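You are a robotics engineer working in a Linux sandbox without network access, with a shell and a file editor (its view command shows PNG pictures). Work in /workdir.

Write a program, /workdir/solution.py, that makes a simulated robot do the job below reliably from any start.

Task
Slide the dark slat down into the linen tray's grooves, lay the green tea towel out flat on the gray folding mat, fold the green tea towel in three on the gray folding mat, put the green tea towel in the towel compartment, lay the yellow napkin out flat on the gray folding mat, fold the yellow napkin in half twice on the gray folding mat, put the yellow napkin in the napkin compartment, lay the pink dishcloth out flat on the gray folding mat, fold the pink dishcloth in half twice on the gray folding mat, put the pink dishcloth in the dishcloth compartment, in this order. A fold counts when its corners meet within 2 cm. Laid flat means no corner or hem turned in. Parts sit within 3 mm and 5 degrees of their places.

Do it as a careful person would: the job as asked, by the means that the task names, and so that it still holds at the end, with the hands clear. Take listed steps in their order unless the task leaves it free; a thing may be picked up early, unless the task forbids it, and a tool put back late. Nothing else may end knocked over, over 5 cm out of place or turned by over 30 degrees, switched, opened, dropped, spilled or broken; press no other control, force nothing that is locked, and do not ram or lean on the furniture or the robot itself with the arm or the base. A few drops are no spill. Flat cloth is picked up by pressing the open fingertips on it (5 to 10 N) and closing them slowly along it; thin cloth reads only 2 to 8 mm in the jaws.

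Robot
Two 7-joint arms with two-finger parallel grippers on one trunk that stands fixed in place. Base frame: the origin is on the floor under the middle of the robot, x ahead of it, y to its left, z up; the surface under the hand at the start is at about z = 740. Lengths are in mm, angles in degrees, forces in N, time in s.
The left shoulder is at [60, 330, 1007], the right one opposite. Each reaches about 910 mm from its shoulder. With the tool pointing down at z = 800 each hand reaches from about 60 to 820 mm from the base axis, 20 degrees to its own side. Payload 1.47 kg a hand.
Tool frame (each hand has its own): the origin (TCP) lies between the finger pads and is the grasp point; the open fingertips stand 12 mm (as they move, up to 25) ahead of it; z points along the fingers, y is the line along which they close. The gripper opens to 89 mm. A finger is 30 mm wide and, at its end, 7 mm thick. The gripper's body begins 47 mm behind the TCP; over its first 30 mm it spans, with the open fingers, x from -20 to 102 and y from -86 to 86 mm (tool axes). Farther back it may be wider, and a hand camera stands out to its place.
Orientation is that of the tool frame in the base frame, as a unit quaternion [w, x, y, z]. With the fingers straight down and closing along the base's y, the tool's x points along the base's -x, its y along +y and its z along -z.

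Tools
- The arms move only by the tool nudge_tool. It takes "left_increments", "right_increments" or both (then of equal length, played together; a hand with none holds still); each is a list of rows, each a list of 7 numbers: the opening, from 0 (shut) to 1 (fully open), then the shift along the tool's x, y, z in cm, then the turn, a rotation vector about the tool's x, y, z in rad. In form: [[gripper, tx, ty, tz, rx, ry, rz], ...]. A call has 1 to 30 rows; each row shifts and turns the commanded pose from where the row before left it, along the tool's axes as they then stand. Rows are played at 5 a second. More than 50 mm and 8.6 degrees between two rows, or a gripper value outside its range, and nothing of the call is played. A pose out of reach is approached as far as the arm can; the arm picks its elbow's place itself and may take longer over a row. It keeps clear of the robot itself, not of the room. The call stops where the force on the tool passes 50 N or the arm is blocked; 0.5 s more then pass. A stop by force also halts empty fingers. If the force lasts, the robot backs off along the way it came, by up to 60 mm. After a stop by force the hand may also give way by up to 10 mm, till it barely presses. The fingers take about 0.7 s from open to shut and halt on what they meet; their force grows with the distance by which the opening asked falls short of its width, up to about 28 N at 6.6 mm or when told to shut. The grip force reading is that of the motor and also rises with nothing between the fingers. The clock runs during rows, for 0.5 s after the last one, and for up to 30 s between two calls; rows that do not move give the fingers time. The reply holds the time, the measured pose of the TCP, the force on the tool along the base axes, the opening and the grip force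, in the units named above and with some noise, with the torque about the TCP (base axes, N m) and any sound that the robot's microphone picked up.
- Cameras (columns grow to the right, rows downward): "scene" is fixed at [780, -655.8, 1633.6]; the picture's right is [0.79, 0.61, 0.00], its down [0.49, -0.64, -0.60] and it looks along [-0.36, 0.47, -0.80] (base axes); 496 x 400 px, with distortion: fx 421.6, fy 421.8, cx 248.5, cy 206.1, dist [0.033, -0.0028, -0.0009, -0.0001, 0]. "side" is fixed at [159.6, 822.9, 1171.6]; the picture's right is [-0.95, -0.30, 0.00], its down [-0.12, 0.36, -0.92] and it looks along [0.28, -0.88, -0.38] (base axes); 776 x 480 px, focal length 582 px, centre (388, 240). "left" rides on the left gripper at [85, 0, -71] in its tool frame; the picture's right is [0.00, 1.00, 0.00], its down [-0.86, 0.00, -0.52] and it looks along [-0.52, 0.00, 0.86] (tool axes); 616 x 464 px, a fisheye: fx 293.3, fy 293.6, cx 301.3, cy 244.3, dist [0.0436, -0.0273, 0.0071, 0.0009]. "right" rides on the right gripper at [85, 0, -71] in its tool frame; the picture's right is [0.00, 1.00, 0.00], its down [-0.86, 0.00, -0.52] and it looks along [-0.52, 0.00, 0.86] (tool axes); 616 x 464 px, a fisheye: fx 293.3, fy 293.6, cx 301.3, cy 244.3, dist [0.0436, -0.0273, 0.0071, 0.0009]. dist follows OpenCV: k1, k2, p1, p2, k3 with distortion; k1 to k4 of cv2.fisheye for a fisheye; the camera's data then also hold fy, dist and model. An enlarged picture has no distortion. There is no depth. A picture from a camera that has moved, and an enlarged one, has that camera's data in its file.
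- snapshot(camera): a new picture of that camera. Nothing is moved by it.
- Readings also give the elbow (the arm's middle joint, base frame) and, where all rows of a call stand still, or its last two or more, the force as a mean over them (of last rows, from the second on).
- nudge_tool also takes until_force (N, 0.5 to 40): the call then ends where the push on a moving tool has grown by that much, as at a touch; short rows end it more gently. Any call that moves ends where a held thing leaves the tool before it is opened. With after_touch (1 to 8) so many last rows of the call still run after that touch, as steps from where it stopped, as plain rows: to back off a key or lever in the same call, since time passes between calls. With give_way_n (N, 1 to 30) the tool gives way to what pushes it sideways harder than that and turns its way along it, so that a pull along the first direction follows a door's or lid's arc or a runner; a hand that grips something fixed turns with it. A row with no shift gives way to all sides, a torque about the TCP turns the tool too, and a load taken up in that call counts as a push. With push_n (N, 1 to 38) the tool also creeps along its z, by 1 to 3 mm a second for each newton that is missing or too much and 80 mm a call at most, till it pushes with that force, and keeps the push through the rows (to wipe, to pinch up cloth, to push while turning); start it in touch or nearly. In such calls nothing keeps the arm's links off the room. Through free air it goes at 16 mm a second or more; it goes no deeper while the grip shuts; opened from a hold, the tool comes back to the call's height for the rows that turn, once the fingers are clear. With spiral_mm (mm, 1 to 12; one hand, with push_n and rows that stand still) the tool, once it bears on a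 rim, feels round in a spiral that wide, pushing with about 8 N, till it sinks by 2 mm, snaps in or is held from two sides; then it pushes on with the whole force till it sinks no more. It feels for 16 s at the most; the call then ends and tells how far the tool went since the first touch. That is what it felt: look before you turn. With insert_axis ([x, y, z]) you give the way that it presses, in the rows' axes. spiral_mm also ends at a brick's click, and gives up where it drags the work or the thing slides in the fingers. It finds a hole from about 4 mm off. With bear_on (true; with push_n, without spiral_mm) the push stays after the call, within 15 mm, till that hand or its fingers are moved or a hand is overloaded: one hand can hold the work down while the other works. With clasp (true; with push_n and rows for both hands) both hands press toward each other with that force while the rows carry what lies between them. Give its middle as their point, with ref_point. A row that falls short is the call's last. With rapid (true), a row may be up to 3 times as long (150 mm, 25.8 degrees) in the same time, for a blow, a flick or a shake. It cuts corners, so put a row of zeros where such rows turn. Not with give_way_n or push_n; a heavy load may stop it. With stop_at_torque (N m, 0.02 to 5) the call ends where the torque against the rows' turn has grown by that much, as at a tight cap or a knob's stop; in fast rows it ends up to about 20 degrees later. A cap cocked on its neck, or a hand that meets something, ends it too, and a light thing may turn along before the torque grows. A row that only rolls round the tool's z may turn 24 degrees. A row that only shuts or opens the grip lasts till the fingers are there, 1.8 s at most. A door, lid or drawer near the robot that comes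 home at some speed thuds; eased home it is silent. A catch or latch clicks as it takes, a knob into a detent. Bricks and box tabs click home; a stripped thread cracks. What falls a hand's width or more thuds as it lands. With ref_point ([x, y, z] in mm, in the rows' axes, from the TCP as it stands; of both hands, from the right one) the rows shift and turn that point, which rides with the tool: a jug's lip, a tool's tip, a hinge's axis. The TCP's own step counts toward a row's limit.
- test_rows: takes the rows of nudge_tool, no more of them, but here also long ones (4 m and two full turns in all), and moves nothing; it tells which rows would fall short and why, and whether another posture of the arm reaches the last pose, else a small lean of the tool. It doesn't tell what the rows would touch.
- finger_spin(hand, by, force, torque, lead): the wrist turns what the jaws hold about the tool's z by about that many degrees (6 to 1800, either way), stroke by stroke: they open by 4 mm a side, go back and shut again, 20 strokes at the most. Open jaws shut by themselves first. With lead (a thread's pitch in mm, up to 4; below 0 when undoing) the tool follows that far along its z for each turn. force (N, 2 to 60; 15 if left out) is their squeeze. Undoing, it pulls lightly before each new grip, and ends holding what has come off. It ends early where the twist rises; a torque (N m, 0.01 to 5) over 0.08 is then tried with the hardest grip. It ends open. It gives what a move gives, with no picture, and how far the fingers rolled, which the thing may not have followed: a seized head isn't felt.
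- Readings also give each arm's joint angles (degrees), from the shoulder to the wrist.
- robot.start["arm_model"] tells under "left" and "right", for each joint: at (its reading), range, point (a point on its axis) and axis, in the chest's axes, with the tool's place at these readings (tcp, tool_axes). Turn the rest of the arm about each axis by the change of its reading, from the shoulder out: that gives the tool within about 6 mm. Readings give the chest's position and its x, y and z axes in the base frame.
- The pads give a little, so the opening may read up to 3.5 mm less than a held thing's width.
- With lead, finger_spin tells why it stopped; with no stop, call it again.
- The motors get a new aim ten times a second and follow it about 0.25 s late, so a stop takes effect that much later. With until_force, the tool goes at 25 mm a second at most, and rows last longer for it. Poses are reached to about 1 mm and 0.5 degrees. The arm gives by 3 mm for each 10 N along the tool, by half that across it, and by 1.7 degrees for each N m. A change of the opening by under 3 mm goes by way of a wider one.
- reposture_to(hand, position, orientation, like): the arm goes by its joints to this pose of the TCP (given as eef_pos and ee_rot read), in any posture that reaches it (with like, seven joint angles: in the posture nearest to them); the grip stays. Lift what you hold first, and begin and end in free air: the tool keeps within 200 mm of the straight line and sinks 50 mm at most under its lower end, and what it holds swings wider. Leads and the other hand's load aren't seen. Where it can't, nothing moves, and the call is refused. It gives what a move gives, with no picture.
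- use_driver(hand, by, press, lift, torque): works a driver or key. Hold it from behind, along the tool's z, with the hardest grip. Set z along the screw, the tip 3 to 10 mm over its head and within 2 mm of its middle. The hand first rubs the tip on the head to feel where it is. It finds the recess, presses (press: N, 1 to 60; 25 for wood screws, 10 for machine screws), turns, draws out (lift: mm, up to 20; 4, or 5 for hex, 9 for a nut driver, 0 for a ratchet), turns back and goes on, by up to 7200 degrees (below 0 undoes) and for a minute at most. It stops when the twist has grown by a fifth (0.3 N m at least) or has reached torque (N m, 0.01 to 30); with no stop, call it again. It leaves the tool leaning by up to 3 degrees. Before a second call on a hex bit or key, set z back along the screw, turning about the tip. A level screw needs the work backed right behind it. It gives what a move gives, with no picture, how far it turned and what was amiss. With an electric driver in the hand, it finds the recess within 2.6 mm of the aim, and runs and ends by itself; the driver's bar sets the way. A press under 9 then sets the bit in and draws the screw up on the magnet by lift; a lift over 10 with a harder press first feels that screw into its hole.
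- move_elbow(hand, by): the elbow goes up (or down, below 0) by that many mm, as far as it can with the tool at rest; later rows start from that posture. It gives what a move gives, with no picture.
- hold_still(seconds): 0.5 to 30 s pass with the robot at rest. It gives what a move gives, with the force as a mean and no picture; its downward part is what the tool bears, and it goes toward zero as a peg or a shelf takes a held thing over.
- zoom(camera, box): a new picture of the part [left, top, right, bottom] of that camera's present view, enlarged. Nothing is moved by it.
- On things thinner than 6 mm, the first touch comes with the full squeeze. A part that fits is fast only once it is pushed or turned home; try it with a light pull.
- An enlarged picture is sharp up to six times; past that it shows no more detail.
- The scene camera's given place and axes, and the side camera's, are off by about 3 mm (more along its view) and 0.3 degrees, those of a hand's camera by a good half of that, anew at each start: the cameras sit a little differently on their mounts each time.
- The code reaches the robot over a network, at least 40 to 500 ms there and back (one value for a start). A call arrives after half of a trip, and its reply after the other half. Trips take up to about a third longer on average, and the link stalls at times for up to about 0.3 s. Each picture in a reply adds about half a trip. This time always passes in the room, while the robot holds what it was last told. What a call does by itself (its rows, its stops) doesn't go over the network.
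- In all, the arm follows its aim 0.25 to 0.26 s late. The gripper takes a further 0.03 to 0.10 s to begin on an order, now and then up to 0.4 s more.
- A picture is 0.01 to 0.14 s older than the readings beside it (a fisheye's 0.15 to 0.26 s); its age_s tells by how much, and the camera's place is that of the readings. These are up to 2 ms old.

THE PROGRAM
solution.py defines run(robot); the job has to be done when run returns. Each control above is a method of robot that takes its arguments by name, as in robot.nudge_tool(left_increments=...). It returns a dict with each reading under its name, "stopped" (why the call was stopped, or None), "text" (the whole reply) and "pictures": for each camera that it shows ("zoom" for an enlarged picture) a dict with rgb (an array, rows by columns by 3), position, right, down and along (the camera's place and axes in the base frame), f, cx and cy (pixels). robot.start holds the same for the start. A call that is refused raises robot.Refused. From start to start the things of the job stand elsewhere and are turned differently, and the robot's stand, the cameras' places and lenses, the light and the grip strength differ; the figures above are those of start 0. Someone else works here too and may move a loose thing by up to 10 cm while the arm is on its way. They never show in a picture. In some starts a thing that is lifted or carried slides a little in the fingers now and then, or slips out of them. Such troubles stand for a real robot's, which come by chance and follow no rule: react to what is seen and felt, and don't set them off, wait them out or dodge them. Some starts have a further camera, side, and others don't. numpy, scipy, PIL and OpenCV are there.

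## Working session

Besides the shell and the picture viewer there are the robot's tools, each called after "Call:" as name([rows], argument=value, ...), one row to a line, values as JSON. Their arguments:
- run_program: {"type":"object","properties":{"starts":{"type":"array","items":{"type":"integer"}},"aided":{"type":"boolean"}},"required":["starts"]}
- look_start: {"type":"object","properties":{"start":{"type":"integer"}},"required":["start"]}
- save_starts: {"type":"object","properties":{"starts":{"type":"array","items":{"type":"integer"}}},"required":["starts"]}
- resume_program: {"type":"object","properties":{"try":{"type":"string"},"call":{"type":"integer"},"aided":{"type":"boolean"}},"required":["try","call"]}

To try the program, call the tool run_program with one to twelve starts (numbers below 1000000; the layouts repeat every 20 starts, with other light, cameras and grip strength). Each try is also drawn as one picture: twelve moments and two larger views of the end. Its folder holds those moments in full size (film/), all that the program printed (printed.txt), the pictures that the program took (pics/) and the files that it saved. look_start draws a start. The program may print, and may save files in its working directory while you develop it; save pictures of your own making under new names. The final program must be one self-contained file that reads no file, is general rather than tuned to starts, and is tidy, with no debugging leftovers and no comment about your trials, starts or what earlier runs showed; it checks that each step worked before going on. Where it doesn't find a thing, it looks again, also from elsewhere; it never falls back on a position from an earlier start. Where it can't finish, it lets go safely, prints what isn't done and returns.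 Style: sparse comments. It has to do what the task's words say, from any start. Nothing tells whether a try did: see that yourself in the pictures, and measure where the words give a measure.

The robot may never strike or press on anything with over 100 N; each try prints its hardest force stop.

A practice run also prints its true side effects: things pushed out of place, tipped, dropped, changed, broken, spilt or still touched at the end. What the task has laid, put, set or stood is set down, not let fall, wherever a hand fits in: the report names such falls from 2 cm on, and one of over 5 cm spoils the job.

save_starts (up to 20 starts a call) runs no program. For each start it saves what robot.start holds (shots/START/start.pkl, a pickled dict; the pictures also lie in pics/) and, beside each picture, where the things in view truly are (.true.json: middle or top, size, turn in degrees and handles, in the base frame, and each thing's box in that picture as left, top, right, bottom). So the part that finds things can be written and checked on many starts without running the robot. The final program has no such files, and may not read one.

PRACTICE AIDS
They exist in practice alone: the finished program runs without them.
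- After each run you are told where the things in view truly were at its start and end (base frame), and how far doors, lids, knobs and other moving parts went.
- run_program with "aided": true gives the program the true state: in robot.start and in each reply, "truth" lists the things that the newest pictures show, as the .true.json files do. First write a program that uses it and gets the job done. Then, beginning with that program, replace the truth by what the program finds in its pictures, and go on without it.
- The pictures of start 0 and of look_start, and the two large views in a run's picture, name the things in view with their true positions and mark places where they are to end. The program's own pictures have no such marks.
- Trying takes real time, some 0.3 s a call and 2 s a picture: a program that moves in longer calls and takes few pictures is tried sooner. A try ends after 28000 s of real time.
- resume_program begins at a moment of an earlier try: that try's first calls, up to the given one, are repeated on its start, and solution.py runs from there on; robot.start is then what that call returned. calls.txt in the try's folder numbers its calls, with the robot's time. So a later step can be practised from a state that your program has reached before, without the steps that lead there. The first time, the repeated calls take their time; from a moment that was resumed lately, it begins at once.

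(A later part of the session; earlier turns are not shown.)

View /tmp/o.png

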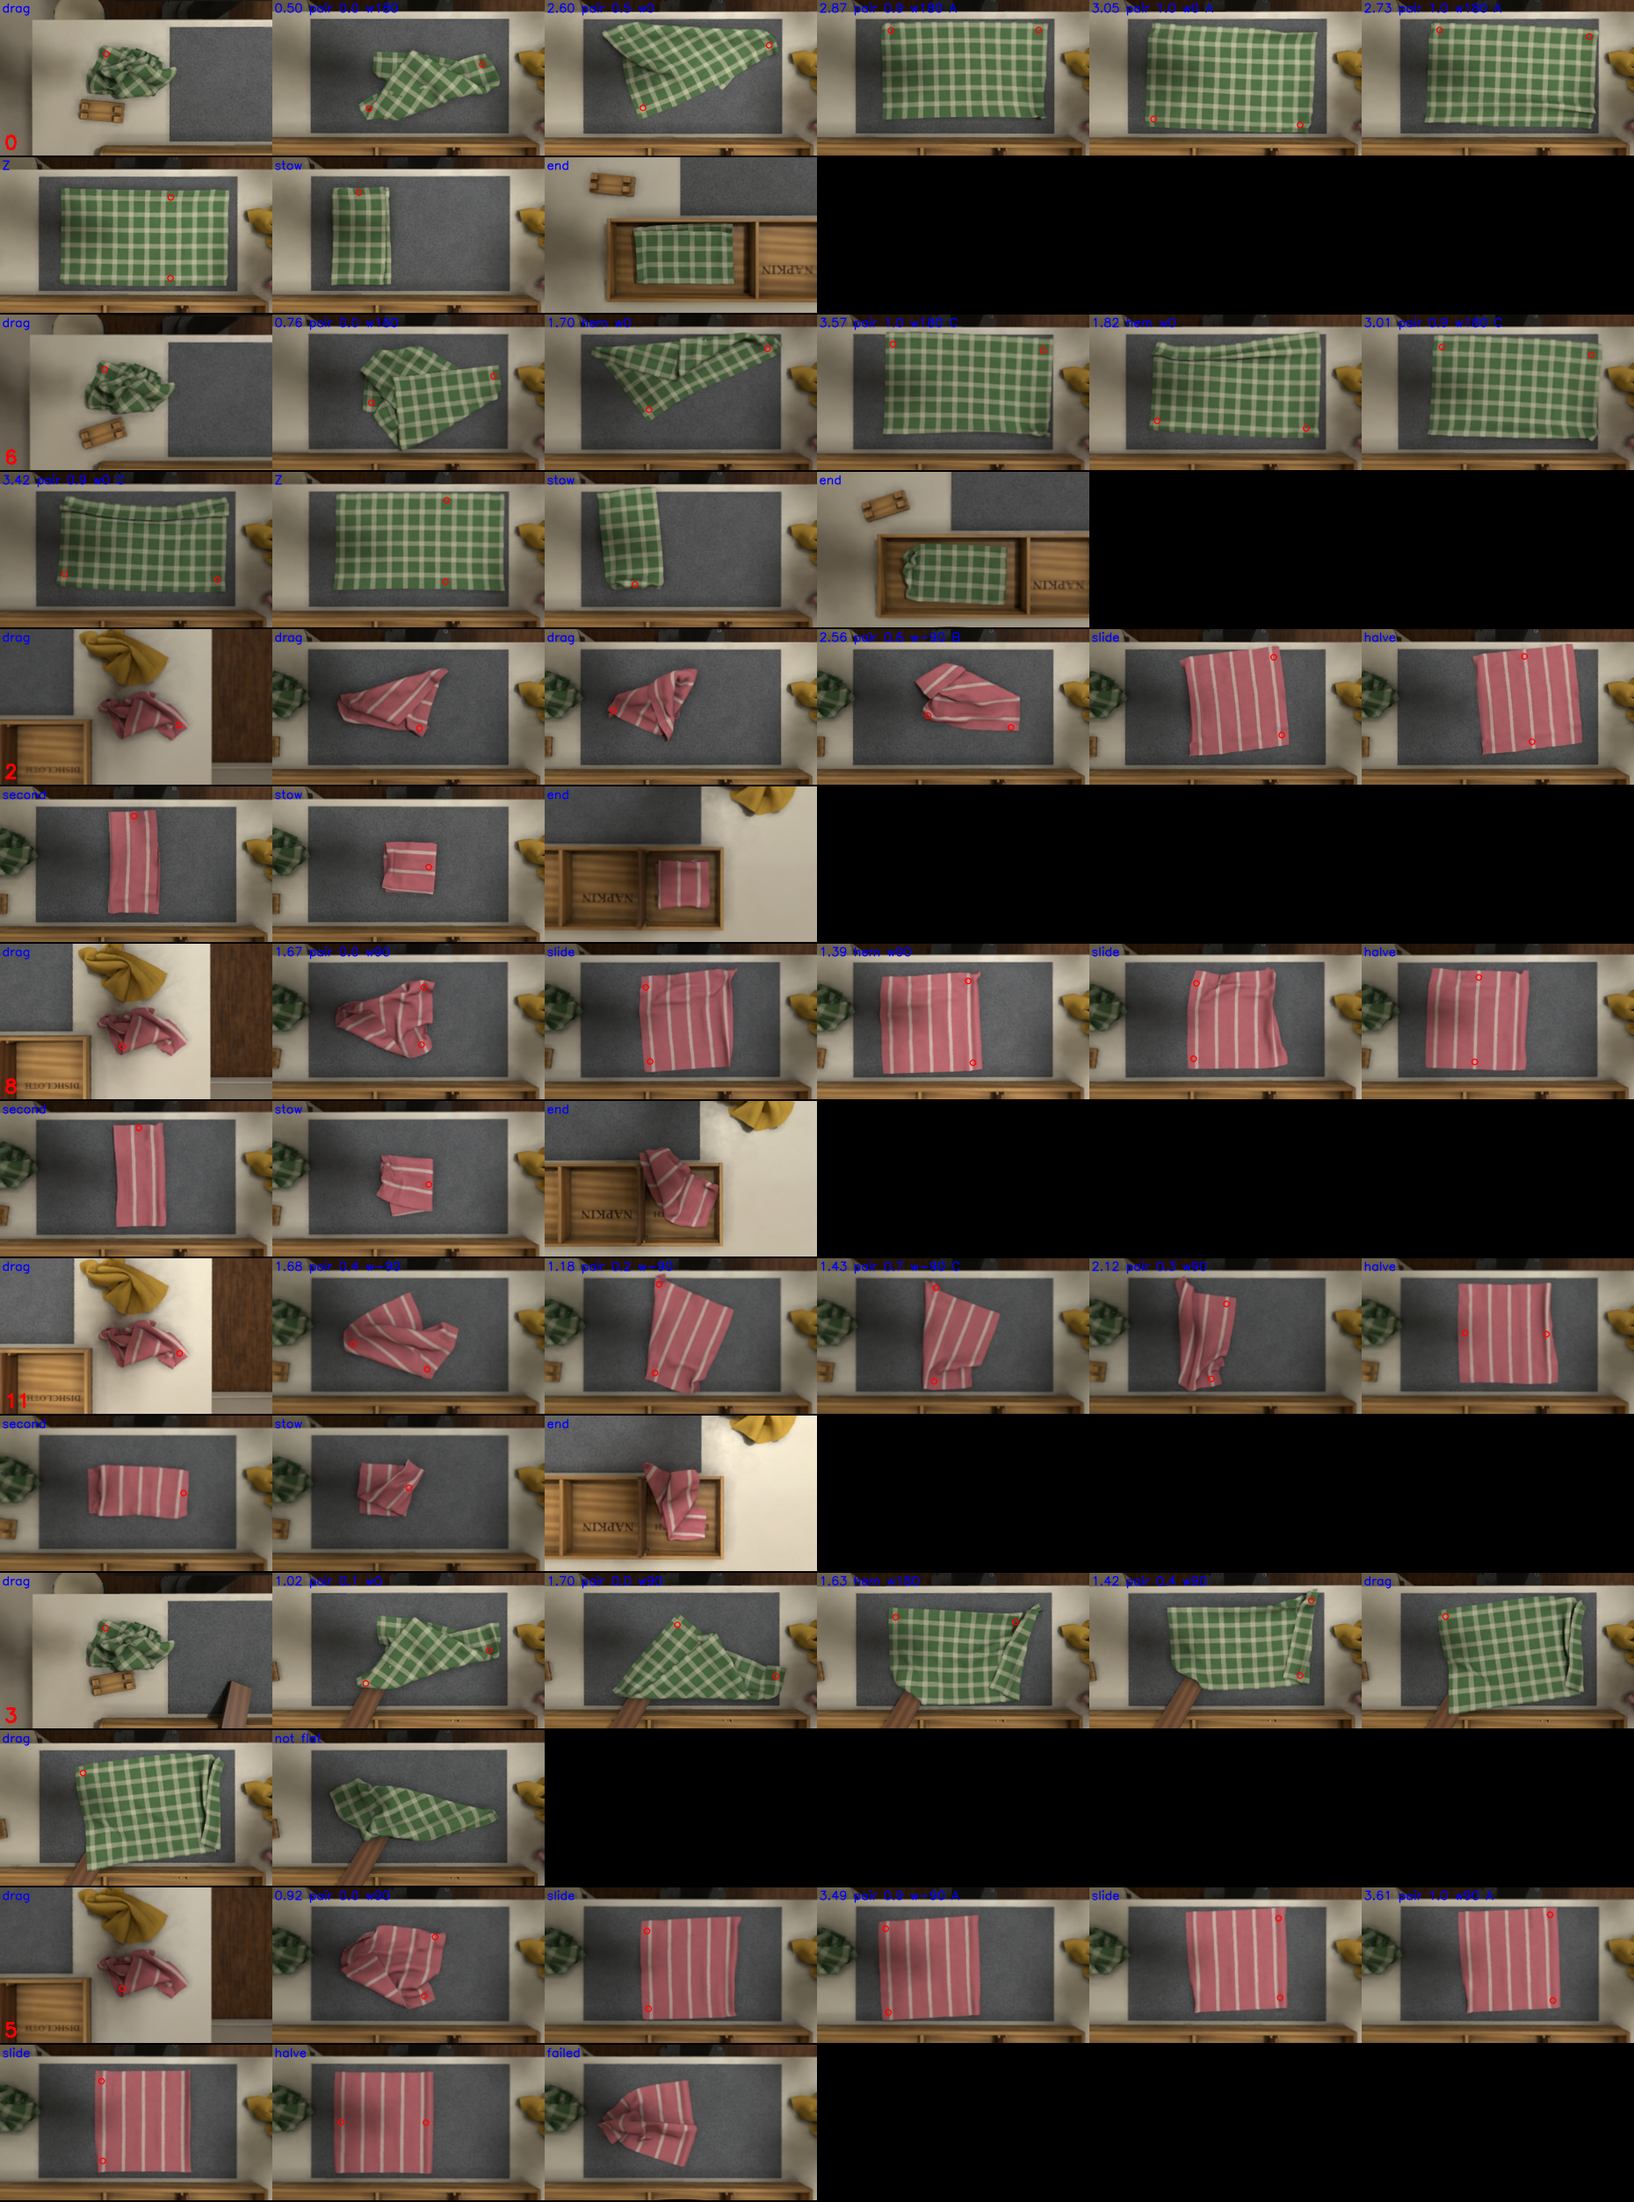

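```bash
cd /workdir; ls; ls dev; wc -l dev/*.py; cat dev/p1_rig.py
```

```text
dev
pics
runs
shots
solution.py
start0
base.py
cam.py
e1.py
e2.py
e3.py
e4.py
e5.py
e6.py
e7.py
e8.py
job5.py
lib.py
mock.py
mont.py
p1_rig.py
p2_see.py
p3_hold.py
qs.py
t.py
tops.py
    64 dev/base.py
    27 dev/cam.py
    21 dev/e1.py
    21 dev/e2.py
    39 dev/e3.py
   145 dev/e4.py
   254 dev/e5.py
    26 dev/e6.py
   271 dev/e7.py
   358 dev/e8.py
   214 dev/job5.py
    18 dev/lib.py
    53 dev/mock.py
    15 dev/mont.py
   243 dev/p1_rig.py
   181 dev/p2_see.py
   105 dev/p3_hold.py
    11 dev/qs.py
    21 dev/t.py
     9 dev/tops.py
  2096 total
import itertools
import math
from typing import NamedTuple

import cv2
import numpy as np
from scipy import ndimage, optimize
from scipy.spatial.transform import Rotation

HANDS = ("left", "right")
SIDE = {"left": 1, "right": -1}
OTHER = {"left": "right", "right": "left"}
SHOULDER = {"left": np.array([60.0, 330.0, 1007.0]), "right": np.array([60.0, -330.0, 1007.0])}
FULL_OPEN = 89.0
TIP = 24.3  # shut fingertips ahead of the TCP
TABLE_Z = 740.0
MAT_Z = 743.0


def unit(v):
    v = np.asarray(v, float)
    return v / (np.linalg.norm(v) + 1e-12)


def heading(degrees):
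    return np.array([math.cos(math.radians(degrees)), math.sin(math.radians(degrees))])


def bearing(v):
    return math.degrees(math.atan2(v[1], v[0]))


def perp(v):
    return np.array([-v[1], v[0]])


def dist(a, b):
    return float(np.linalg.norm(np.subtract(a, b)))


def wrap(degrees, period=360.0):
    return (degrees + period / 2) % period - period / 2


def tip_lead(width):
    """How much farther the fingertips stand out at this opening than when shut."""
    return math.sqrt(55.0 ** 2 - (width / 2 - 9.0) ** 2) - 54.26


class Pose(NamedTuple):
    """Place of the shut fingertips, turn about the vertical, lean of the fingers, opening."""
    x: float
    y: float
    z: float
    yaw: float
    lx: float = 0.0
    ly: float = 0.0
    w: float = 0.0

    @property
    def xy(self):
        return np.array([self.x, self.y])

    @property
    def lean(self):
        return np.array([self.lx, self.ly])

    def but(self, xy=None, lean=None, up=0.0, **fields):
        if xy is not None:
            fields.update(x=xy[0], y=xy[1])
        if lean is not None:
            fields.update(lx=lean[0], ly=lean[1])
        fields["z"] = fields.get("z", self.z) + up
        return self._replace(**fields)

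    def frame(self):
        c, s = heading(self.yaw)
        axes = cv2.Rodrigues(np.radians([self.ly, -self.lx, 0.0]))[0] @ [[-c, -s, 0], [-s, c, 0], [0, 0, -1]]
        return np.array(self[:3]) - TIP * axes[:, 2], axes


def pose_of(tcp, axes, width, near_yaw):
    z = axes[:, 2]
    lean = unit(z[:2]) * math.degrees(math.acos(np.clip(-z[2], -1, 1)))
    upright = Rotation.from_rotvec([-lean[1], lean[0], 0.0], degrees=True).as_matrix() @ axes
    yaw = near_yaw + wrap(bearing(-upright[:, 0]) - near_yaw)
    return Pose(*(tcp + TIP * z), yaw, *lean, width)


def stretch_of(hand, pose):
    """Distance from the shoulder to the wrist at this pose."""
    tcp, axes = pose.frame()
    z = axes[:, 2]
    flange = tcp - 247.0 * z - SHOULDER[hand]
    along = flange @ z
    return math.hypot(along, np.linalg.norm(flange - along * z) - 76.0)


def reaching(hand, pose, axis=None):
    """The pose, leaning (only along axis, if given) so that the arm is neither overstretched nor doubled up."""
    away = unit(pose.xy - SHOULDER[hand][:2])
    if axis is not None:
        away = axis * np.sign(axis @ away)
    for _ in range(24):
        stretch = stretch_of(hand, pose)
        if stretch > 632:
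            pose = pose.but(lean=pose.lean + 2 * away)
        elif stretch < 205 and pose.lean @ away > -15:
            pose = pose.but(lean=pose.lean - 2 * away)
        else:
            break
    return pose


def wrist_turn(hand, xy, yaw):
    """Roughly how far the last joint is from its middle, with the fingers pointing down."""
    return yaw - SIDE[hand] * 180.0 - bearing(np.subtract(xy, SHOULDER[hand][:2]))


class Setback(Exception):
    """A step went wrong in a way that a new look and a new try may mend."""


class Rig:
    """Moves the hands through waypoints and keeps their commanded poses."""

    def __init__(self, robot):
        self.robot = robot
        self.last = robot.start
        self.aim = {}
        for h in HANDS:
            yaw = SIDE[h] * self.last[h + "_joint angles"][6] - wrist_turn(h, self.last[h + "_eef_pos"][:2], 0.0)
            self.aim[h] = Pose(0, 0, 0, yaw, w=self.width(h))
            self.aim[h] = self.measured(h)

    def width(self, hand):
        return self.last[hand + "_width"]

    def force(self, hand):
        return np.array(self.last.get(hand + "_mean force", self.last[hand + "_force"]), float)

    def measured(self, hand):
        w, x, y, z = self.last[hand + "_ee_rot"]
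        return pose_of(np.array(self.last[hand + "_eef_pos"], float),
                       Rotation.from_quat([x, y, z, w]).as_matrix(), self.aim[hand].w, self.aim[hand].yaw)

    def plan(self, paths, step, turn, least):
        """Cuts the waypoints into poses, one a row, in step for both hands."""
        chain = {h: [self.aim[h]] for h in paths}
        for i in range(max(map(len, paths.values()))):
            ends = {h: (np.array(chain[h][-1], float), np.array(p[min(i, len(p) - 1)], float))
                    for h, p in paths.items()}
            pace = step[i] if isinstance(step, (list, tuple)) else step
            count = least
            for a, b in ends.values():
                swing = abs(b[3] - a[3]) + dist(a[4:6], b[4:6])
                shift = dist(a[:3], b[:3]) + TIP * math.radians(dist(a[4:6], b[4:6]))
                count = max(count, math.ceil(shift / pace), math.ceil(swing / turn))
            for h, (a, b) in ends.items():
                chain[h] += [Pose(*(a + (b - a) * k / count)) for k in range(1, count + 1)]
        return chain

    @staticmethod
    def rows(chain):
        frames = [p.frame() for p in chain]
        return [[float(np.clip(p.w / FULL_OPEN, 0, 1)), *(r0.T @ (p1 - p0) / 10).tolist(),
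                 *Rotation.from_matrix(r0.T @ r1).as_rotvec().tolist()]
                for p, (p0, r0), (p1, r1) in zip(chain[1:], frames, frames[1:])]

    def move(self, paths, step=45.0, turn=8.0, least=1, rest=0, **options):
        """Plays waypoints (a pose or a list for each hand); gives the reason if it ended early."""
        paths = {h: [reaching(h, q) for q in ([p] if isinstance(p, Pose) else p)] for h, p in paths.items()}
        chain = {h: c + c[-1:] * rest for h, c in self.plan(paths, step, turn, least).items()}
        for first in range(0, len(next(iter(chain.values()))) - 1, 30):
            part = {h: c[first:first + 31] for h, c in chain.items()}
            self.last = self.robot.nudge_tool(**{h + "_increments": self.rows(c) for h, c in part.items()}, **options)
            why = self.last["stopped"]
            self.aim.update({h: c[-1] for h, c in part.items()})
            if not why and self.astray(part):
                self.trace(part, "astray")  # DEV
                self.last = self.robot.hold_still(seconds=0.6)
                why = self.astray(part) and "a hand could not get to its place"
            self.trace(part, why)  # DEV
            if why:
                for h, c in part.items():
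                    self.aim[h] = self.on_path(h, c) if "row's line" in why else self.measured(h)
                return why
        return None

    def on_path(self, hand, chain):
        steps = np.linspace(np.array(chain[:-1], float), np.array(chain[1:], float), 30).reshape(-1, 7)
        return Pose(*steps[np.argmin(np.linalg.norm(steps[:, :3] - self.measured(hand)[:3], axis=1))])

    def astray(self, hands):
        return any(dist(self.measured(h)[:3], self.aim[h][:3]) > 14
                   or abs(self.measured(h).yaw - self.aim[h].yaw) > 6 for h in hands)

    def tidy_arm(self, hand):
        """Brings an elbow that has swung far round back to the top."""
        if abs(self.last[hand + "_joint angles"][2]) < 95:
            return
        p = self.aim[hand]
        tcp, axes = p.frame()
        x, y, z, w = Rotation.from_matrix(axes).as_quat()
        like = [-SIDE[hand] * bearing(p.xy - SHOULDER[hand][:2]), -20, 0, 130, 0, 70,
                SIDE[hand] * wrist_turn(hand, p.xy, p.yaw)]
        try:
            self.last = self.robot.reposture_to(hand=hand, position=tcp.tolist(), orientation=[w, x, y, z], like=like)
        except self.robot.Refused as e:
            log("REFUSED", e)  # DEV
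            return
        self.trace({hand: [p]}, "reposture")  # DEV
        if self.astray([hand]):
            self.aim[hand] = self.measured(hand)

    def go(self, paths, **how):
        why = self.move(paths, **how)
        if why:
            raise Setback(why)

    def travel(self, paths, rest=0):
        """A quick move of empty hands through free air."""
        self.go(paths, step=70.0, turn=20.0, rest=rest, rapid=True)
        for h in paths if rest else ():
            aim, seen = np.array(self.aim[h]), np.array(self.measured(h))
            if dist(aim[:3], seen[:3]) > 2.5 or dist(aim[3:6], seen[3:6]) > 0.7:
                self.aim[h] = Pose(*(aim + 0.8 * (seen - aim)))

    def snapshot(self, camera):
        return self.robot.snapshot(camera=camera)["pictures"][camera]

    def trace(self, part, why):  # DEV
        r = self.last  # DEV
        out = []  # DEV
        for h, c in part.items():  # DEV
            m = self.measured(h)  # DEV
            out.append("%s %s err %s F %s w %.1f q %s" % (h[0], np.round(c[-1]).astype(int).tolist(), np.round(np.subtract(m[:4], c[-1][:4]), 1).tolist(), self.force(h).round(1).tolist(), self.width(h), np.round(r[h + "_joint angles"]).astype(int).tolist()))  # DEV
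        log("  %.1f n%d" % (r["time_s"], len(c) - 1), " | ".join(out), (why or "") and "STOP " + why + " // " + " / ".join(l for l in r["text"].split("\n") if not l.startswith(("left_", "right_", "chest", "time"))))  # DEV


def log(*a):  # DEV
    LOG.write(" ".join(str(x) for x in a) + "\n"); LOG.flush()  # DEV
LOG = open("log.txt", "w")  # DEV
```

```bash
cd /workdir; cat dev/p2_see.py dev/p3_hold.py
```

```text
def project(picture, points):
    d = np.asarray(points, float) - picture["position"]
    x, y, z = d @ picture["right"], d @ picture["down"], d @ picture["along"]
    if picture.get("model") == "fisheye":
        r = np.hypot(x, y) + 1e-9
        t = np.arctan2(r, z)
        scale = t * (1 + sum(k * t ** (2 * i + 2) for i, k in enumerate(picture["dist"]))) / r
        scale = np.where(t < 1.3, scale, 1e3)
    else:
        scale = 1 / np.maximum(z, 1e-3)
        if picture.get("model") == "radial":
            r2 = (x * x + y * y) * scale ** 2
            scale = scale * (1 + picture["dist"][0] * r2 + picture["dist"][1] * r2 ** 2)
    return np.stack([picture["f"] * x * scale + picture["cx"],
                     picture.get("fy", picture["f"]) * y * scale + picture["cy"]], -1)


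def clear_part(picture, width):
    """The pixels of a hand camera that neither the gripper nor the lens's rim hides."""
    rows, cols = picture["rgb"].shape[:2]
    v, u = np.mgrid[:rows, :cols]
    u, v = np.abs(u - picture["cx"]), v - picture["cy"]
    gap = 1.25 * width
    finger = (v > 22 + 0.2 * width) & (u > gap - 12 - 0.3 * np.clip(v - 40, 0, 60)) & (u < gap + 45 + 0.9 * (v - 22))
    return (~finger & (v < 150) & (np.hypot(u, v) < 318)).astype(np.uint8)


class Plan:
    """A picture laid out on a level plane, rows along x and columns along y."""

    def __init__(self, picture, clear, white, box, z, res=1.0):
        self.origin, self.res, self.z = np.array([box[0], box[2]], float), res, z
        self.eye = np.array(picture["position"], float)
        rows, cols = (math.ceil((box[i + 1] - box[i]) / res / 4) for i in (0, 2))
        coarse = np.moveaxis(np.mgrid[:rows, :cols], 0, -1) * 4 + 1.5
        points = np.dstack([self.place(coarse), np.full((rows, cols), z)])
        uv = cv2.resize(project(picture, points).astype(np.float32), (cols * 4, rows * 4))
        self.rgb = cv2.remap(picture["rgb"], uv, None, cv2.INTER_CUBIC).astype(np.float32) / white
        self.seen = cv2.remap(clear, uv, None, cv2.INTER_NEAREST) > 0
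        level = np.log(cv2.GaussianBlur(self.rgb, (0, 0), 0.8) + 4)
        self.red, self.blue = level[..., 0] - level[..., 1], level[..., 2] - level[..., 1]
        self.light = np.exp(level[..., 1]) - 4

    def place(self, cells):
        return self.origin + np.asarray(cells, float) * self.res

    def cell(self, points):
        return (np.asarray(points, float) - self.origin) / self.res

    def sample(self, layer, points):
        cells = np.moveaxis(self.cell(points), -1, 0)
        return ndimage.map_coordinates(np.asarray(layer, np.float32), cells, order=1)

    def grid(self):
        return self.place(np.moveaxis(np.mgrid[:self.seen.shape[0], :self.seen.shape[1]], 0, -1))

    def colour(self, name):
        """Pixels surely of that colour, and pixels that may be."""
        r, b = self.red, self.blue
        if name == "green":
            sure, maybe = (r < -0.15) & (b < -0.15), r - 0.0 + 0.45 * b < -0.085
            maybe &= r < 0.035
        elif name == "yellow":
            sure, maybe = (b < -0.75) & (r < -0.36 * b), (b < -0.38) & (r < -0.42 * b)
        else:
            sure, maybe = (r > 0.25) & (b > -0.15), (r + 0.5 * b > 0.09) & (b > -0.2)
        return sure & self.seen & (self.light > 12), maybe & self.seen

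    def cloth_mask(self, name):
        sure, maybe = self.colour(name)
        disc = lambda mm: cv2.getStructuringElement(cv2.MORPH_ELLIPSE, (int(mm / self.res) | 1,) * 2)
        sure = cv2.morphologyEx(sure.astype(np.uint8), cv2.MORPH_OPEN, disc(3))
        mask = ((maybe & (cv2.dilate(sure, disc(33)) > 0)) | (sure > 0)).astype(np.uint8)
        mask = cv2.morphologyEx(cv2.morphologyEx(mask, cv2.MORPH_CLOSE, disc(5)), cv2.MORPH_OPEN, disc(3))
        labels, count = ndimage.label(mask)
        if not count:
            return mask > 0
        weight = ndimage.sum(sure, labels, range(1, count + 1))
        return ndimage.binary_fill_holes(labels == 1 + np.argmax(weight)) & (weight.max() * self.res ** 2 > 300)


class Tip(NamedTuple):
    """A point of a cloth's outline, with the directions and straight lengths of its two edges."""
    at: np.ndarray
    angle: float
    inward: np.ndarray
    edges: tuple
    runs: tuple
    index: int


class Shape:
    """A cloth's outline as seen from above, a point every millimetre."""

    def __init__(self, plan, mask):
        self.plan, self.mask = plan, mask
        self.area = mask.sum() * plan.res ** 2
        self.centre = plan.place(ndimage.center_of_mass(mask))
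        self.whole = bool(plan.seen[ndimage.binary_dilation(mask, iterations=3)].all()
                          and not (mask[[0, -1]].any() or mask[:, [0, -1]].any()))
        line = max(cv2.findContours(mask.astype(np.uint8), cv2.RETR_EXTERNAL, cv2.CHAIN_APPROX_NONE)[0], key=len)
        line = ndimage.gaussian_filter1d(plan.place(line[:, 0, ::-1]), 1.5, axis=0, mode="wrap")
        if cv2.contourArea(line.astype(np.float32), True) < 0:
            line = line[::-1]
        line = np.vstack([line, line[:1]])
        along = np.r_[0, np.cumsum(np.linalg.norm(np.diff(line, axis=0), axis=1))]
        self.line = np.stack([np.interp(np.arange(int(along[-1])), along, line[:, i]) for i in (0, 1)], 1)
        self.tips = self.find_tips()

    def span(self, first, last):
        way = 1 if last >= first else -1
        return self.line[np.arange(first, last + way, way) % len(self.line)]

    def run(self, index, way):
        """How far the outline goes on nearly straight."""
        for length in range(20, len(self.line) // 2, 5):
            part = self.span(index + 3 * way, index + length * way)
            if np.abs((part - part[0]) @ perp(unit(part[-1] - part[0]))).max() > 2.5 + 0.035 * length:
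                break
        return length - 5

    def find_tips(self):
        ahead, back = np.roll(self.line, -16, 0) - self.line, np.roll(self.line, 16, 0) - self.line
        cross = ahead[:, 0] * back[:, 1] - ahead[:, 1] * back[:, 0]
        angle = np.degrees(np.arctan2(cross, (ahead * back).sum(1))) % 360
        tips = []
        for i in np.flatnonzero((angle == ndimage.minimum_filter1d(angle, 31, mode="wrap")) & (angle < 150)):
            runs = self.run(i, 1), self.run(i, -1)
            lines = []
            for way, length in zip((1, -1), runs):
                part = self.span(i + 4 * way, i + min(length, 45) * way)
                axis = np.linalg.svd(part - part.mean(0))[2][0]
                lines.append((part.mean(0), axis * np.sign(axis @ (part[-1] - part[0]))))
            (p, a), (q, b) = lines
            at = p + a * ((q - p) @ perp(b)) / (a @ perp(b) + 1e-9)
            at = self.line[i] + unit(at - self.line[i]) * min(dist(at, self.line[i]), 4.0)
            tips.append(Tip(at, (bearing(b) - bearing(a)) % 360, heading(bearing(a) + (bearing(b) - bearing(a)) % 360 / 2), (a, b), runs, int(i)))
        return tips


def white_of(picture):
    """The camera's colour cast, from the gray things in view."""
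    rgb = cv2.blur(picture["rgb"], (5, 5))[:260:3, 100:-100:3].reshape(-1, 3).astype(float) + 4
    tint = np.log(rgb[:, [0, 2]] / rgb[:, [1]])
    centre = np.array([0.0, 0.03])
    for radius in (0.09, 0.05, 0.04):
        near = (np.linalg.norm(tint - centre, axis=1) < radius) & (rgb[:, 1] > 40) & (rgb[:, 1] < 125)
        if near.sum() > 200:
            centre = np.median(tint[near], axis=0)
    return np.exp([centre[0], 0.0, centre[1]]).astype(np.float32)


class Quad:
    """The four straight sides that fit an outline best, corners counter-clockwise."""

    def __init__(self, shape):
        line = shape.line
        self.corners = cv2.boxPoints(cv2.minAreaRect(line.astype(np.float32))).astype(float)
        if cv2.contourArea(self.corners.astype(np.float32), True) < 0:
            self.corners = self.corners[::-1]
        for band in (30, 14, 8):
            sides = []
            for a, b in zip(self.corners, np.roll(self.corners, -1, 0)):
                along, across = (line - a) @ unit(b - a) / dist(a, b), (line - a) @ perp(unit(b - a))
                part = line[(along > 0.08) & (along < 0.92) & (np.abs(across) < band)]
                part = part if len(part) > 20 else np.array([a, b])
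                sides.append((part.mean(0), np.linalg.svd(part - part.mean(0), full_matrices=False)[2][0]))
            self.corners = np.array([p + a * ((q - p) @ perp(b)) / (a @ perp(b) + 1e-9)
                                     for (p, a), (q, b) in zip(np.roll(np.array(sides), 1, 0), sides)])
        self.centre = self.corners.mean(0)
        self.sides = np.roll(self.corners, -1, 0) - self.corners
        self.lengths = np.linalg.norm(self.sides, axis=1)
        rim = np.concatenate([c + np.linspace(0, 1, 40)[:, None] * s for c, s in zip(self.corners, self.sides)])
        self.misfit = float(np.linalg.norm(rim[:, None] - line[None, ::2], axis=2).min(1).max())

    def facing(self, way):
        """Corners (front right, front left, back left, back right) seen along that bearing."""
        first = int(np.argmax(self.sides @ heading(way + 90) / self.lengths))
        return np.roll(self.corners, -first, 0)


# Balls that enclose a hand: tool x, tool y, height above the fingertips, radius.
BULK = np.array([[0, 0, 85, 45], [0, 25, 105, 40], [0, -25, 105, 40], [0, 0, 150, 45],
                 [85, 0, 95, 22], [0, 0, 200, 52], [0, 0, 265, 55]], float)


def clearance(poses):
    left, right = (tcp + (BULK[:, :3] * [1, 1, -1] + [0, 0, TIP]) @ axes.T
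                   for tcp, axes in (p.frame() for p in poses.values()))
    return (np.linalg.norm(left[:, None] - right, axis=2) - BULK[:, 3:] - BULK[:, 3]).min()


def sag(pose):
    """How much lower than their middle the leaning fingertips reach."""
    return 15.0 * abs(math.sin(math.radians(pose.lean @ heading(pose.yaw))))


def track(*stages):
    return {h: [stage[h] for stage in stages] for h in stages[0]}


def crossed(places):
    """Whether the nearer hand is so far on the other's side that the arms would meet."""
    return len(places) == 2 and any(
        SIDE[h] * p[1] < -190 and p[0] < places[OTHER[h]][0] + 40 and SIDE[h] * (p[1] - places[OTHER[h]][1]) < 130
        for h, p in places.items())


class Hold:
    """One or two pinches on a line of a cloth; `way` is the bearing from the cloth's body toward that line."""

    def __init__(self, spots, way, ridges=None):
        self.spots, self.hands = spots, list(spots)
        self.centre = np.mean(list(spots.values()), axis=0)
        self.gap, self.line, self.base = 0.0, way + 90, {}
        if len(spots) == 2:
            self.gap = dist(*spots.values())
            self.line = 90 + wrap(bearing(spots["left"] - spots["right"]) - 90)
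        self.flip = math.copysign(90, wrap(way - self.line))
        self.way = self.line + self.flip
        self.twist = {h: float(np.clip(wrap(ridges[h] - self.line, 180), -45, 45)) if ridges else 0.0 for h in spots}

    @classmethod
    def pairs(cls, spots, way, ridges=None):
        """Both ways to share two spots between the hands."""
        return [cls({h: spots[i] for h, i in zip(HANDS, order)}, way,
                    ridges and {h: ridges[i] for h, i in zip(HANDS, order)}) for order in ((0, 1), (1, 0))]

    def line_for(self, way):
        near = 90 if self.gap else self.line
        return near + wrap(way - self.flip - near)

    def places(self, centre, line, gap=None):
        half = heading(line) * (self.gap if gap is None else gap) / 2
        return {h: centre + SIDE[h] * half for h in self.hands}

    def suit(self, goals, level=True):
        """Turns the hands so that the wrists can follow to the goals (centre, way); gives the strain of that."""
        stages = [(self.spots, self.line)]
        stages += [(self.places(centre, self.line_for(way)), self.line_for(way)) for centre, way in goals]
        if self.gap and any(abs(line - 90) > 110 or crossed(places) for places, line in stages):
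            return math.inf
        turns = [[(max(abs(wrist_turn(h, places[h], line + base)) for places, line in stages), base)
                  for base in range(-720, 721, 180)] for h in self.hands]
        best = math.inf, None
        for choice in itertools.product(*(sorted(t)[:2] for t in turns)):
            self.base = {h: base for h, (_, base) in zip(self.hands, choice)}
            turn, poses = max(choice)[0], self.grips(44, level=level)
            if poses and turn < 160:
                strain = max(turn - 100, 0) ** 2 / 20 + turn / 20 + sum(np.linalg.norm(p.lean) for p in poses.values())
                best = min(best, (strain, self.base), key=lambda option: option[0])
        self.base = best[1]
        reach = max(dist(xy, SHOULDER[h][:2]) for places, _ in stages for h, xy in places.items())
        return best[0] + 0.3 * max(reach - 700, 0) + 0.1 * abs(stages[-1][1] - self.line)

    def apart(self, poses, level):
        """Leans the hands away from each other till they are clear; None if that is not enough."""
        for tilt in range(0, 23, 2):
            out = {}
            for h, p in poses.items():
                ridge = heading(p.yaw - self.base[h])
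                out[h] = reaching(h, p.but(lean=p.lean - SIDE[h] * ridge * tilt), ridge if level else None)
            if not self.gap or clearance(out) > 14:
                return out
        return None

    def grips(self, opening, lean=0.0, level=True):
        for share in (1.0, 0.6, 0.3, 0.0):
            poses = {h: Pose(*xy, MAT_Z, self.line + share * self.twist[h] + self.base[h],
                             *(-lean * heading(self.way)), opening) for h, xy in self.spots.items()}
            if share and any(abs(wrist_turn(h, p.xy, p.yaw)) > 140 for h, p in poses.items()):
                continue
            poses = self.apart(poses, level)
            if poses:
                return poses
        return None

    def poses(self, centre, z, way, gap=None, lean=(0.0, 0.0), level=False):
        line = self.line_for(way)
        places = self.places(centre, line, gap)
        poses = self.apart({h: Pose(*xy, z, line + self.base[h], *lean) for h, xy in places.items()}, level)
        if not poses:
            raise Setback("the hands would meet")
        return poses
```

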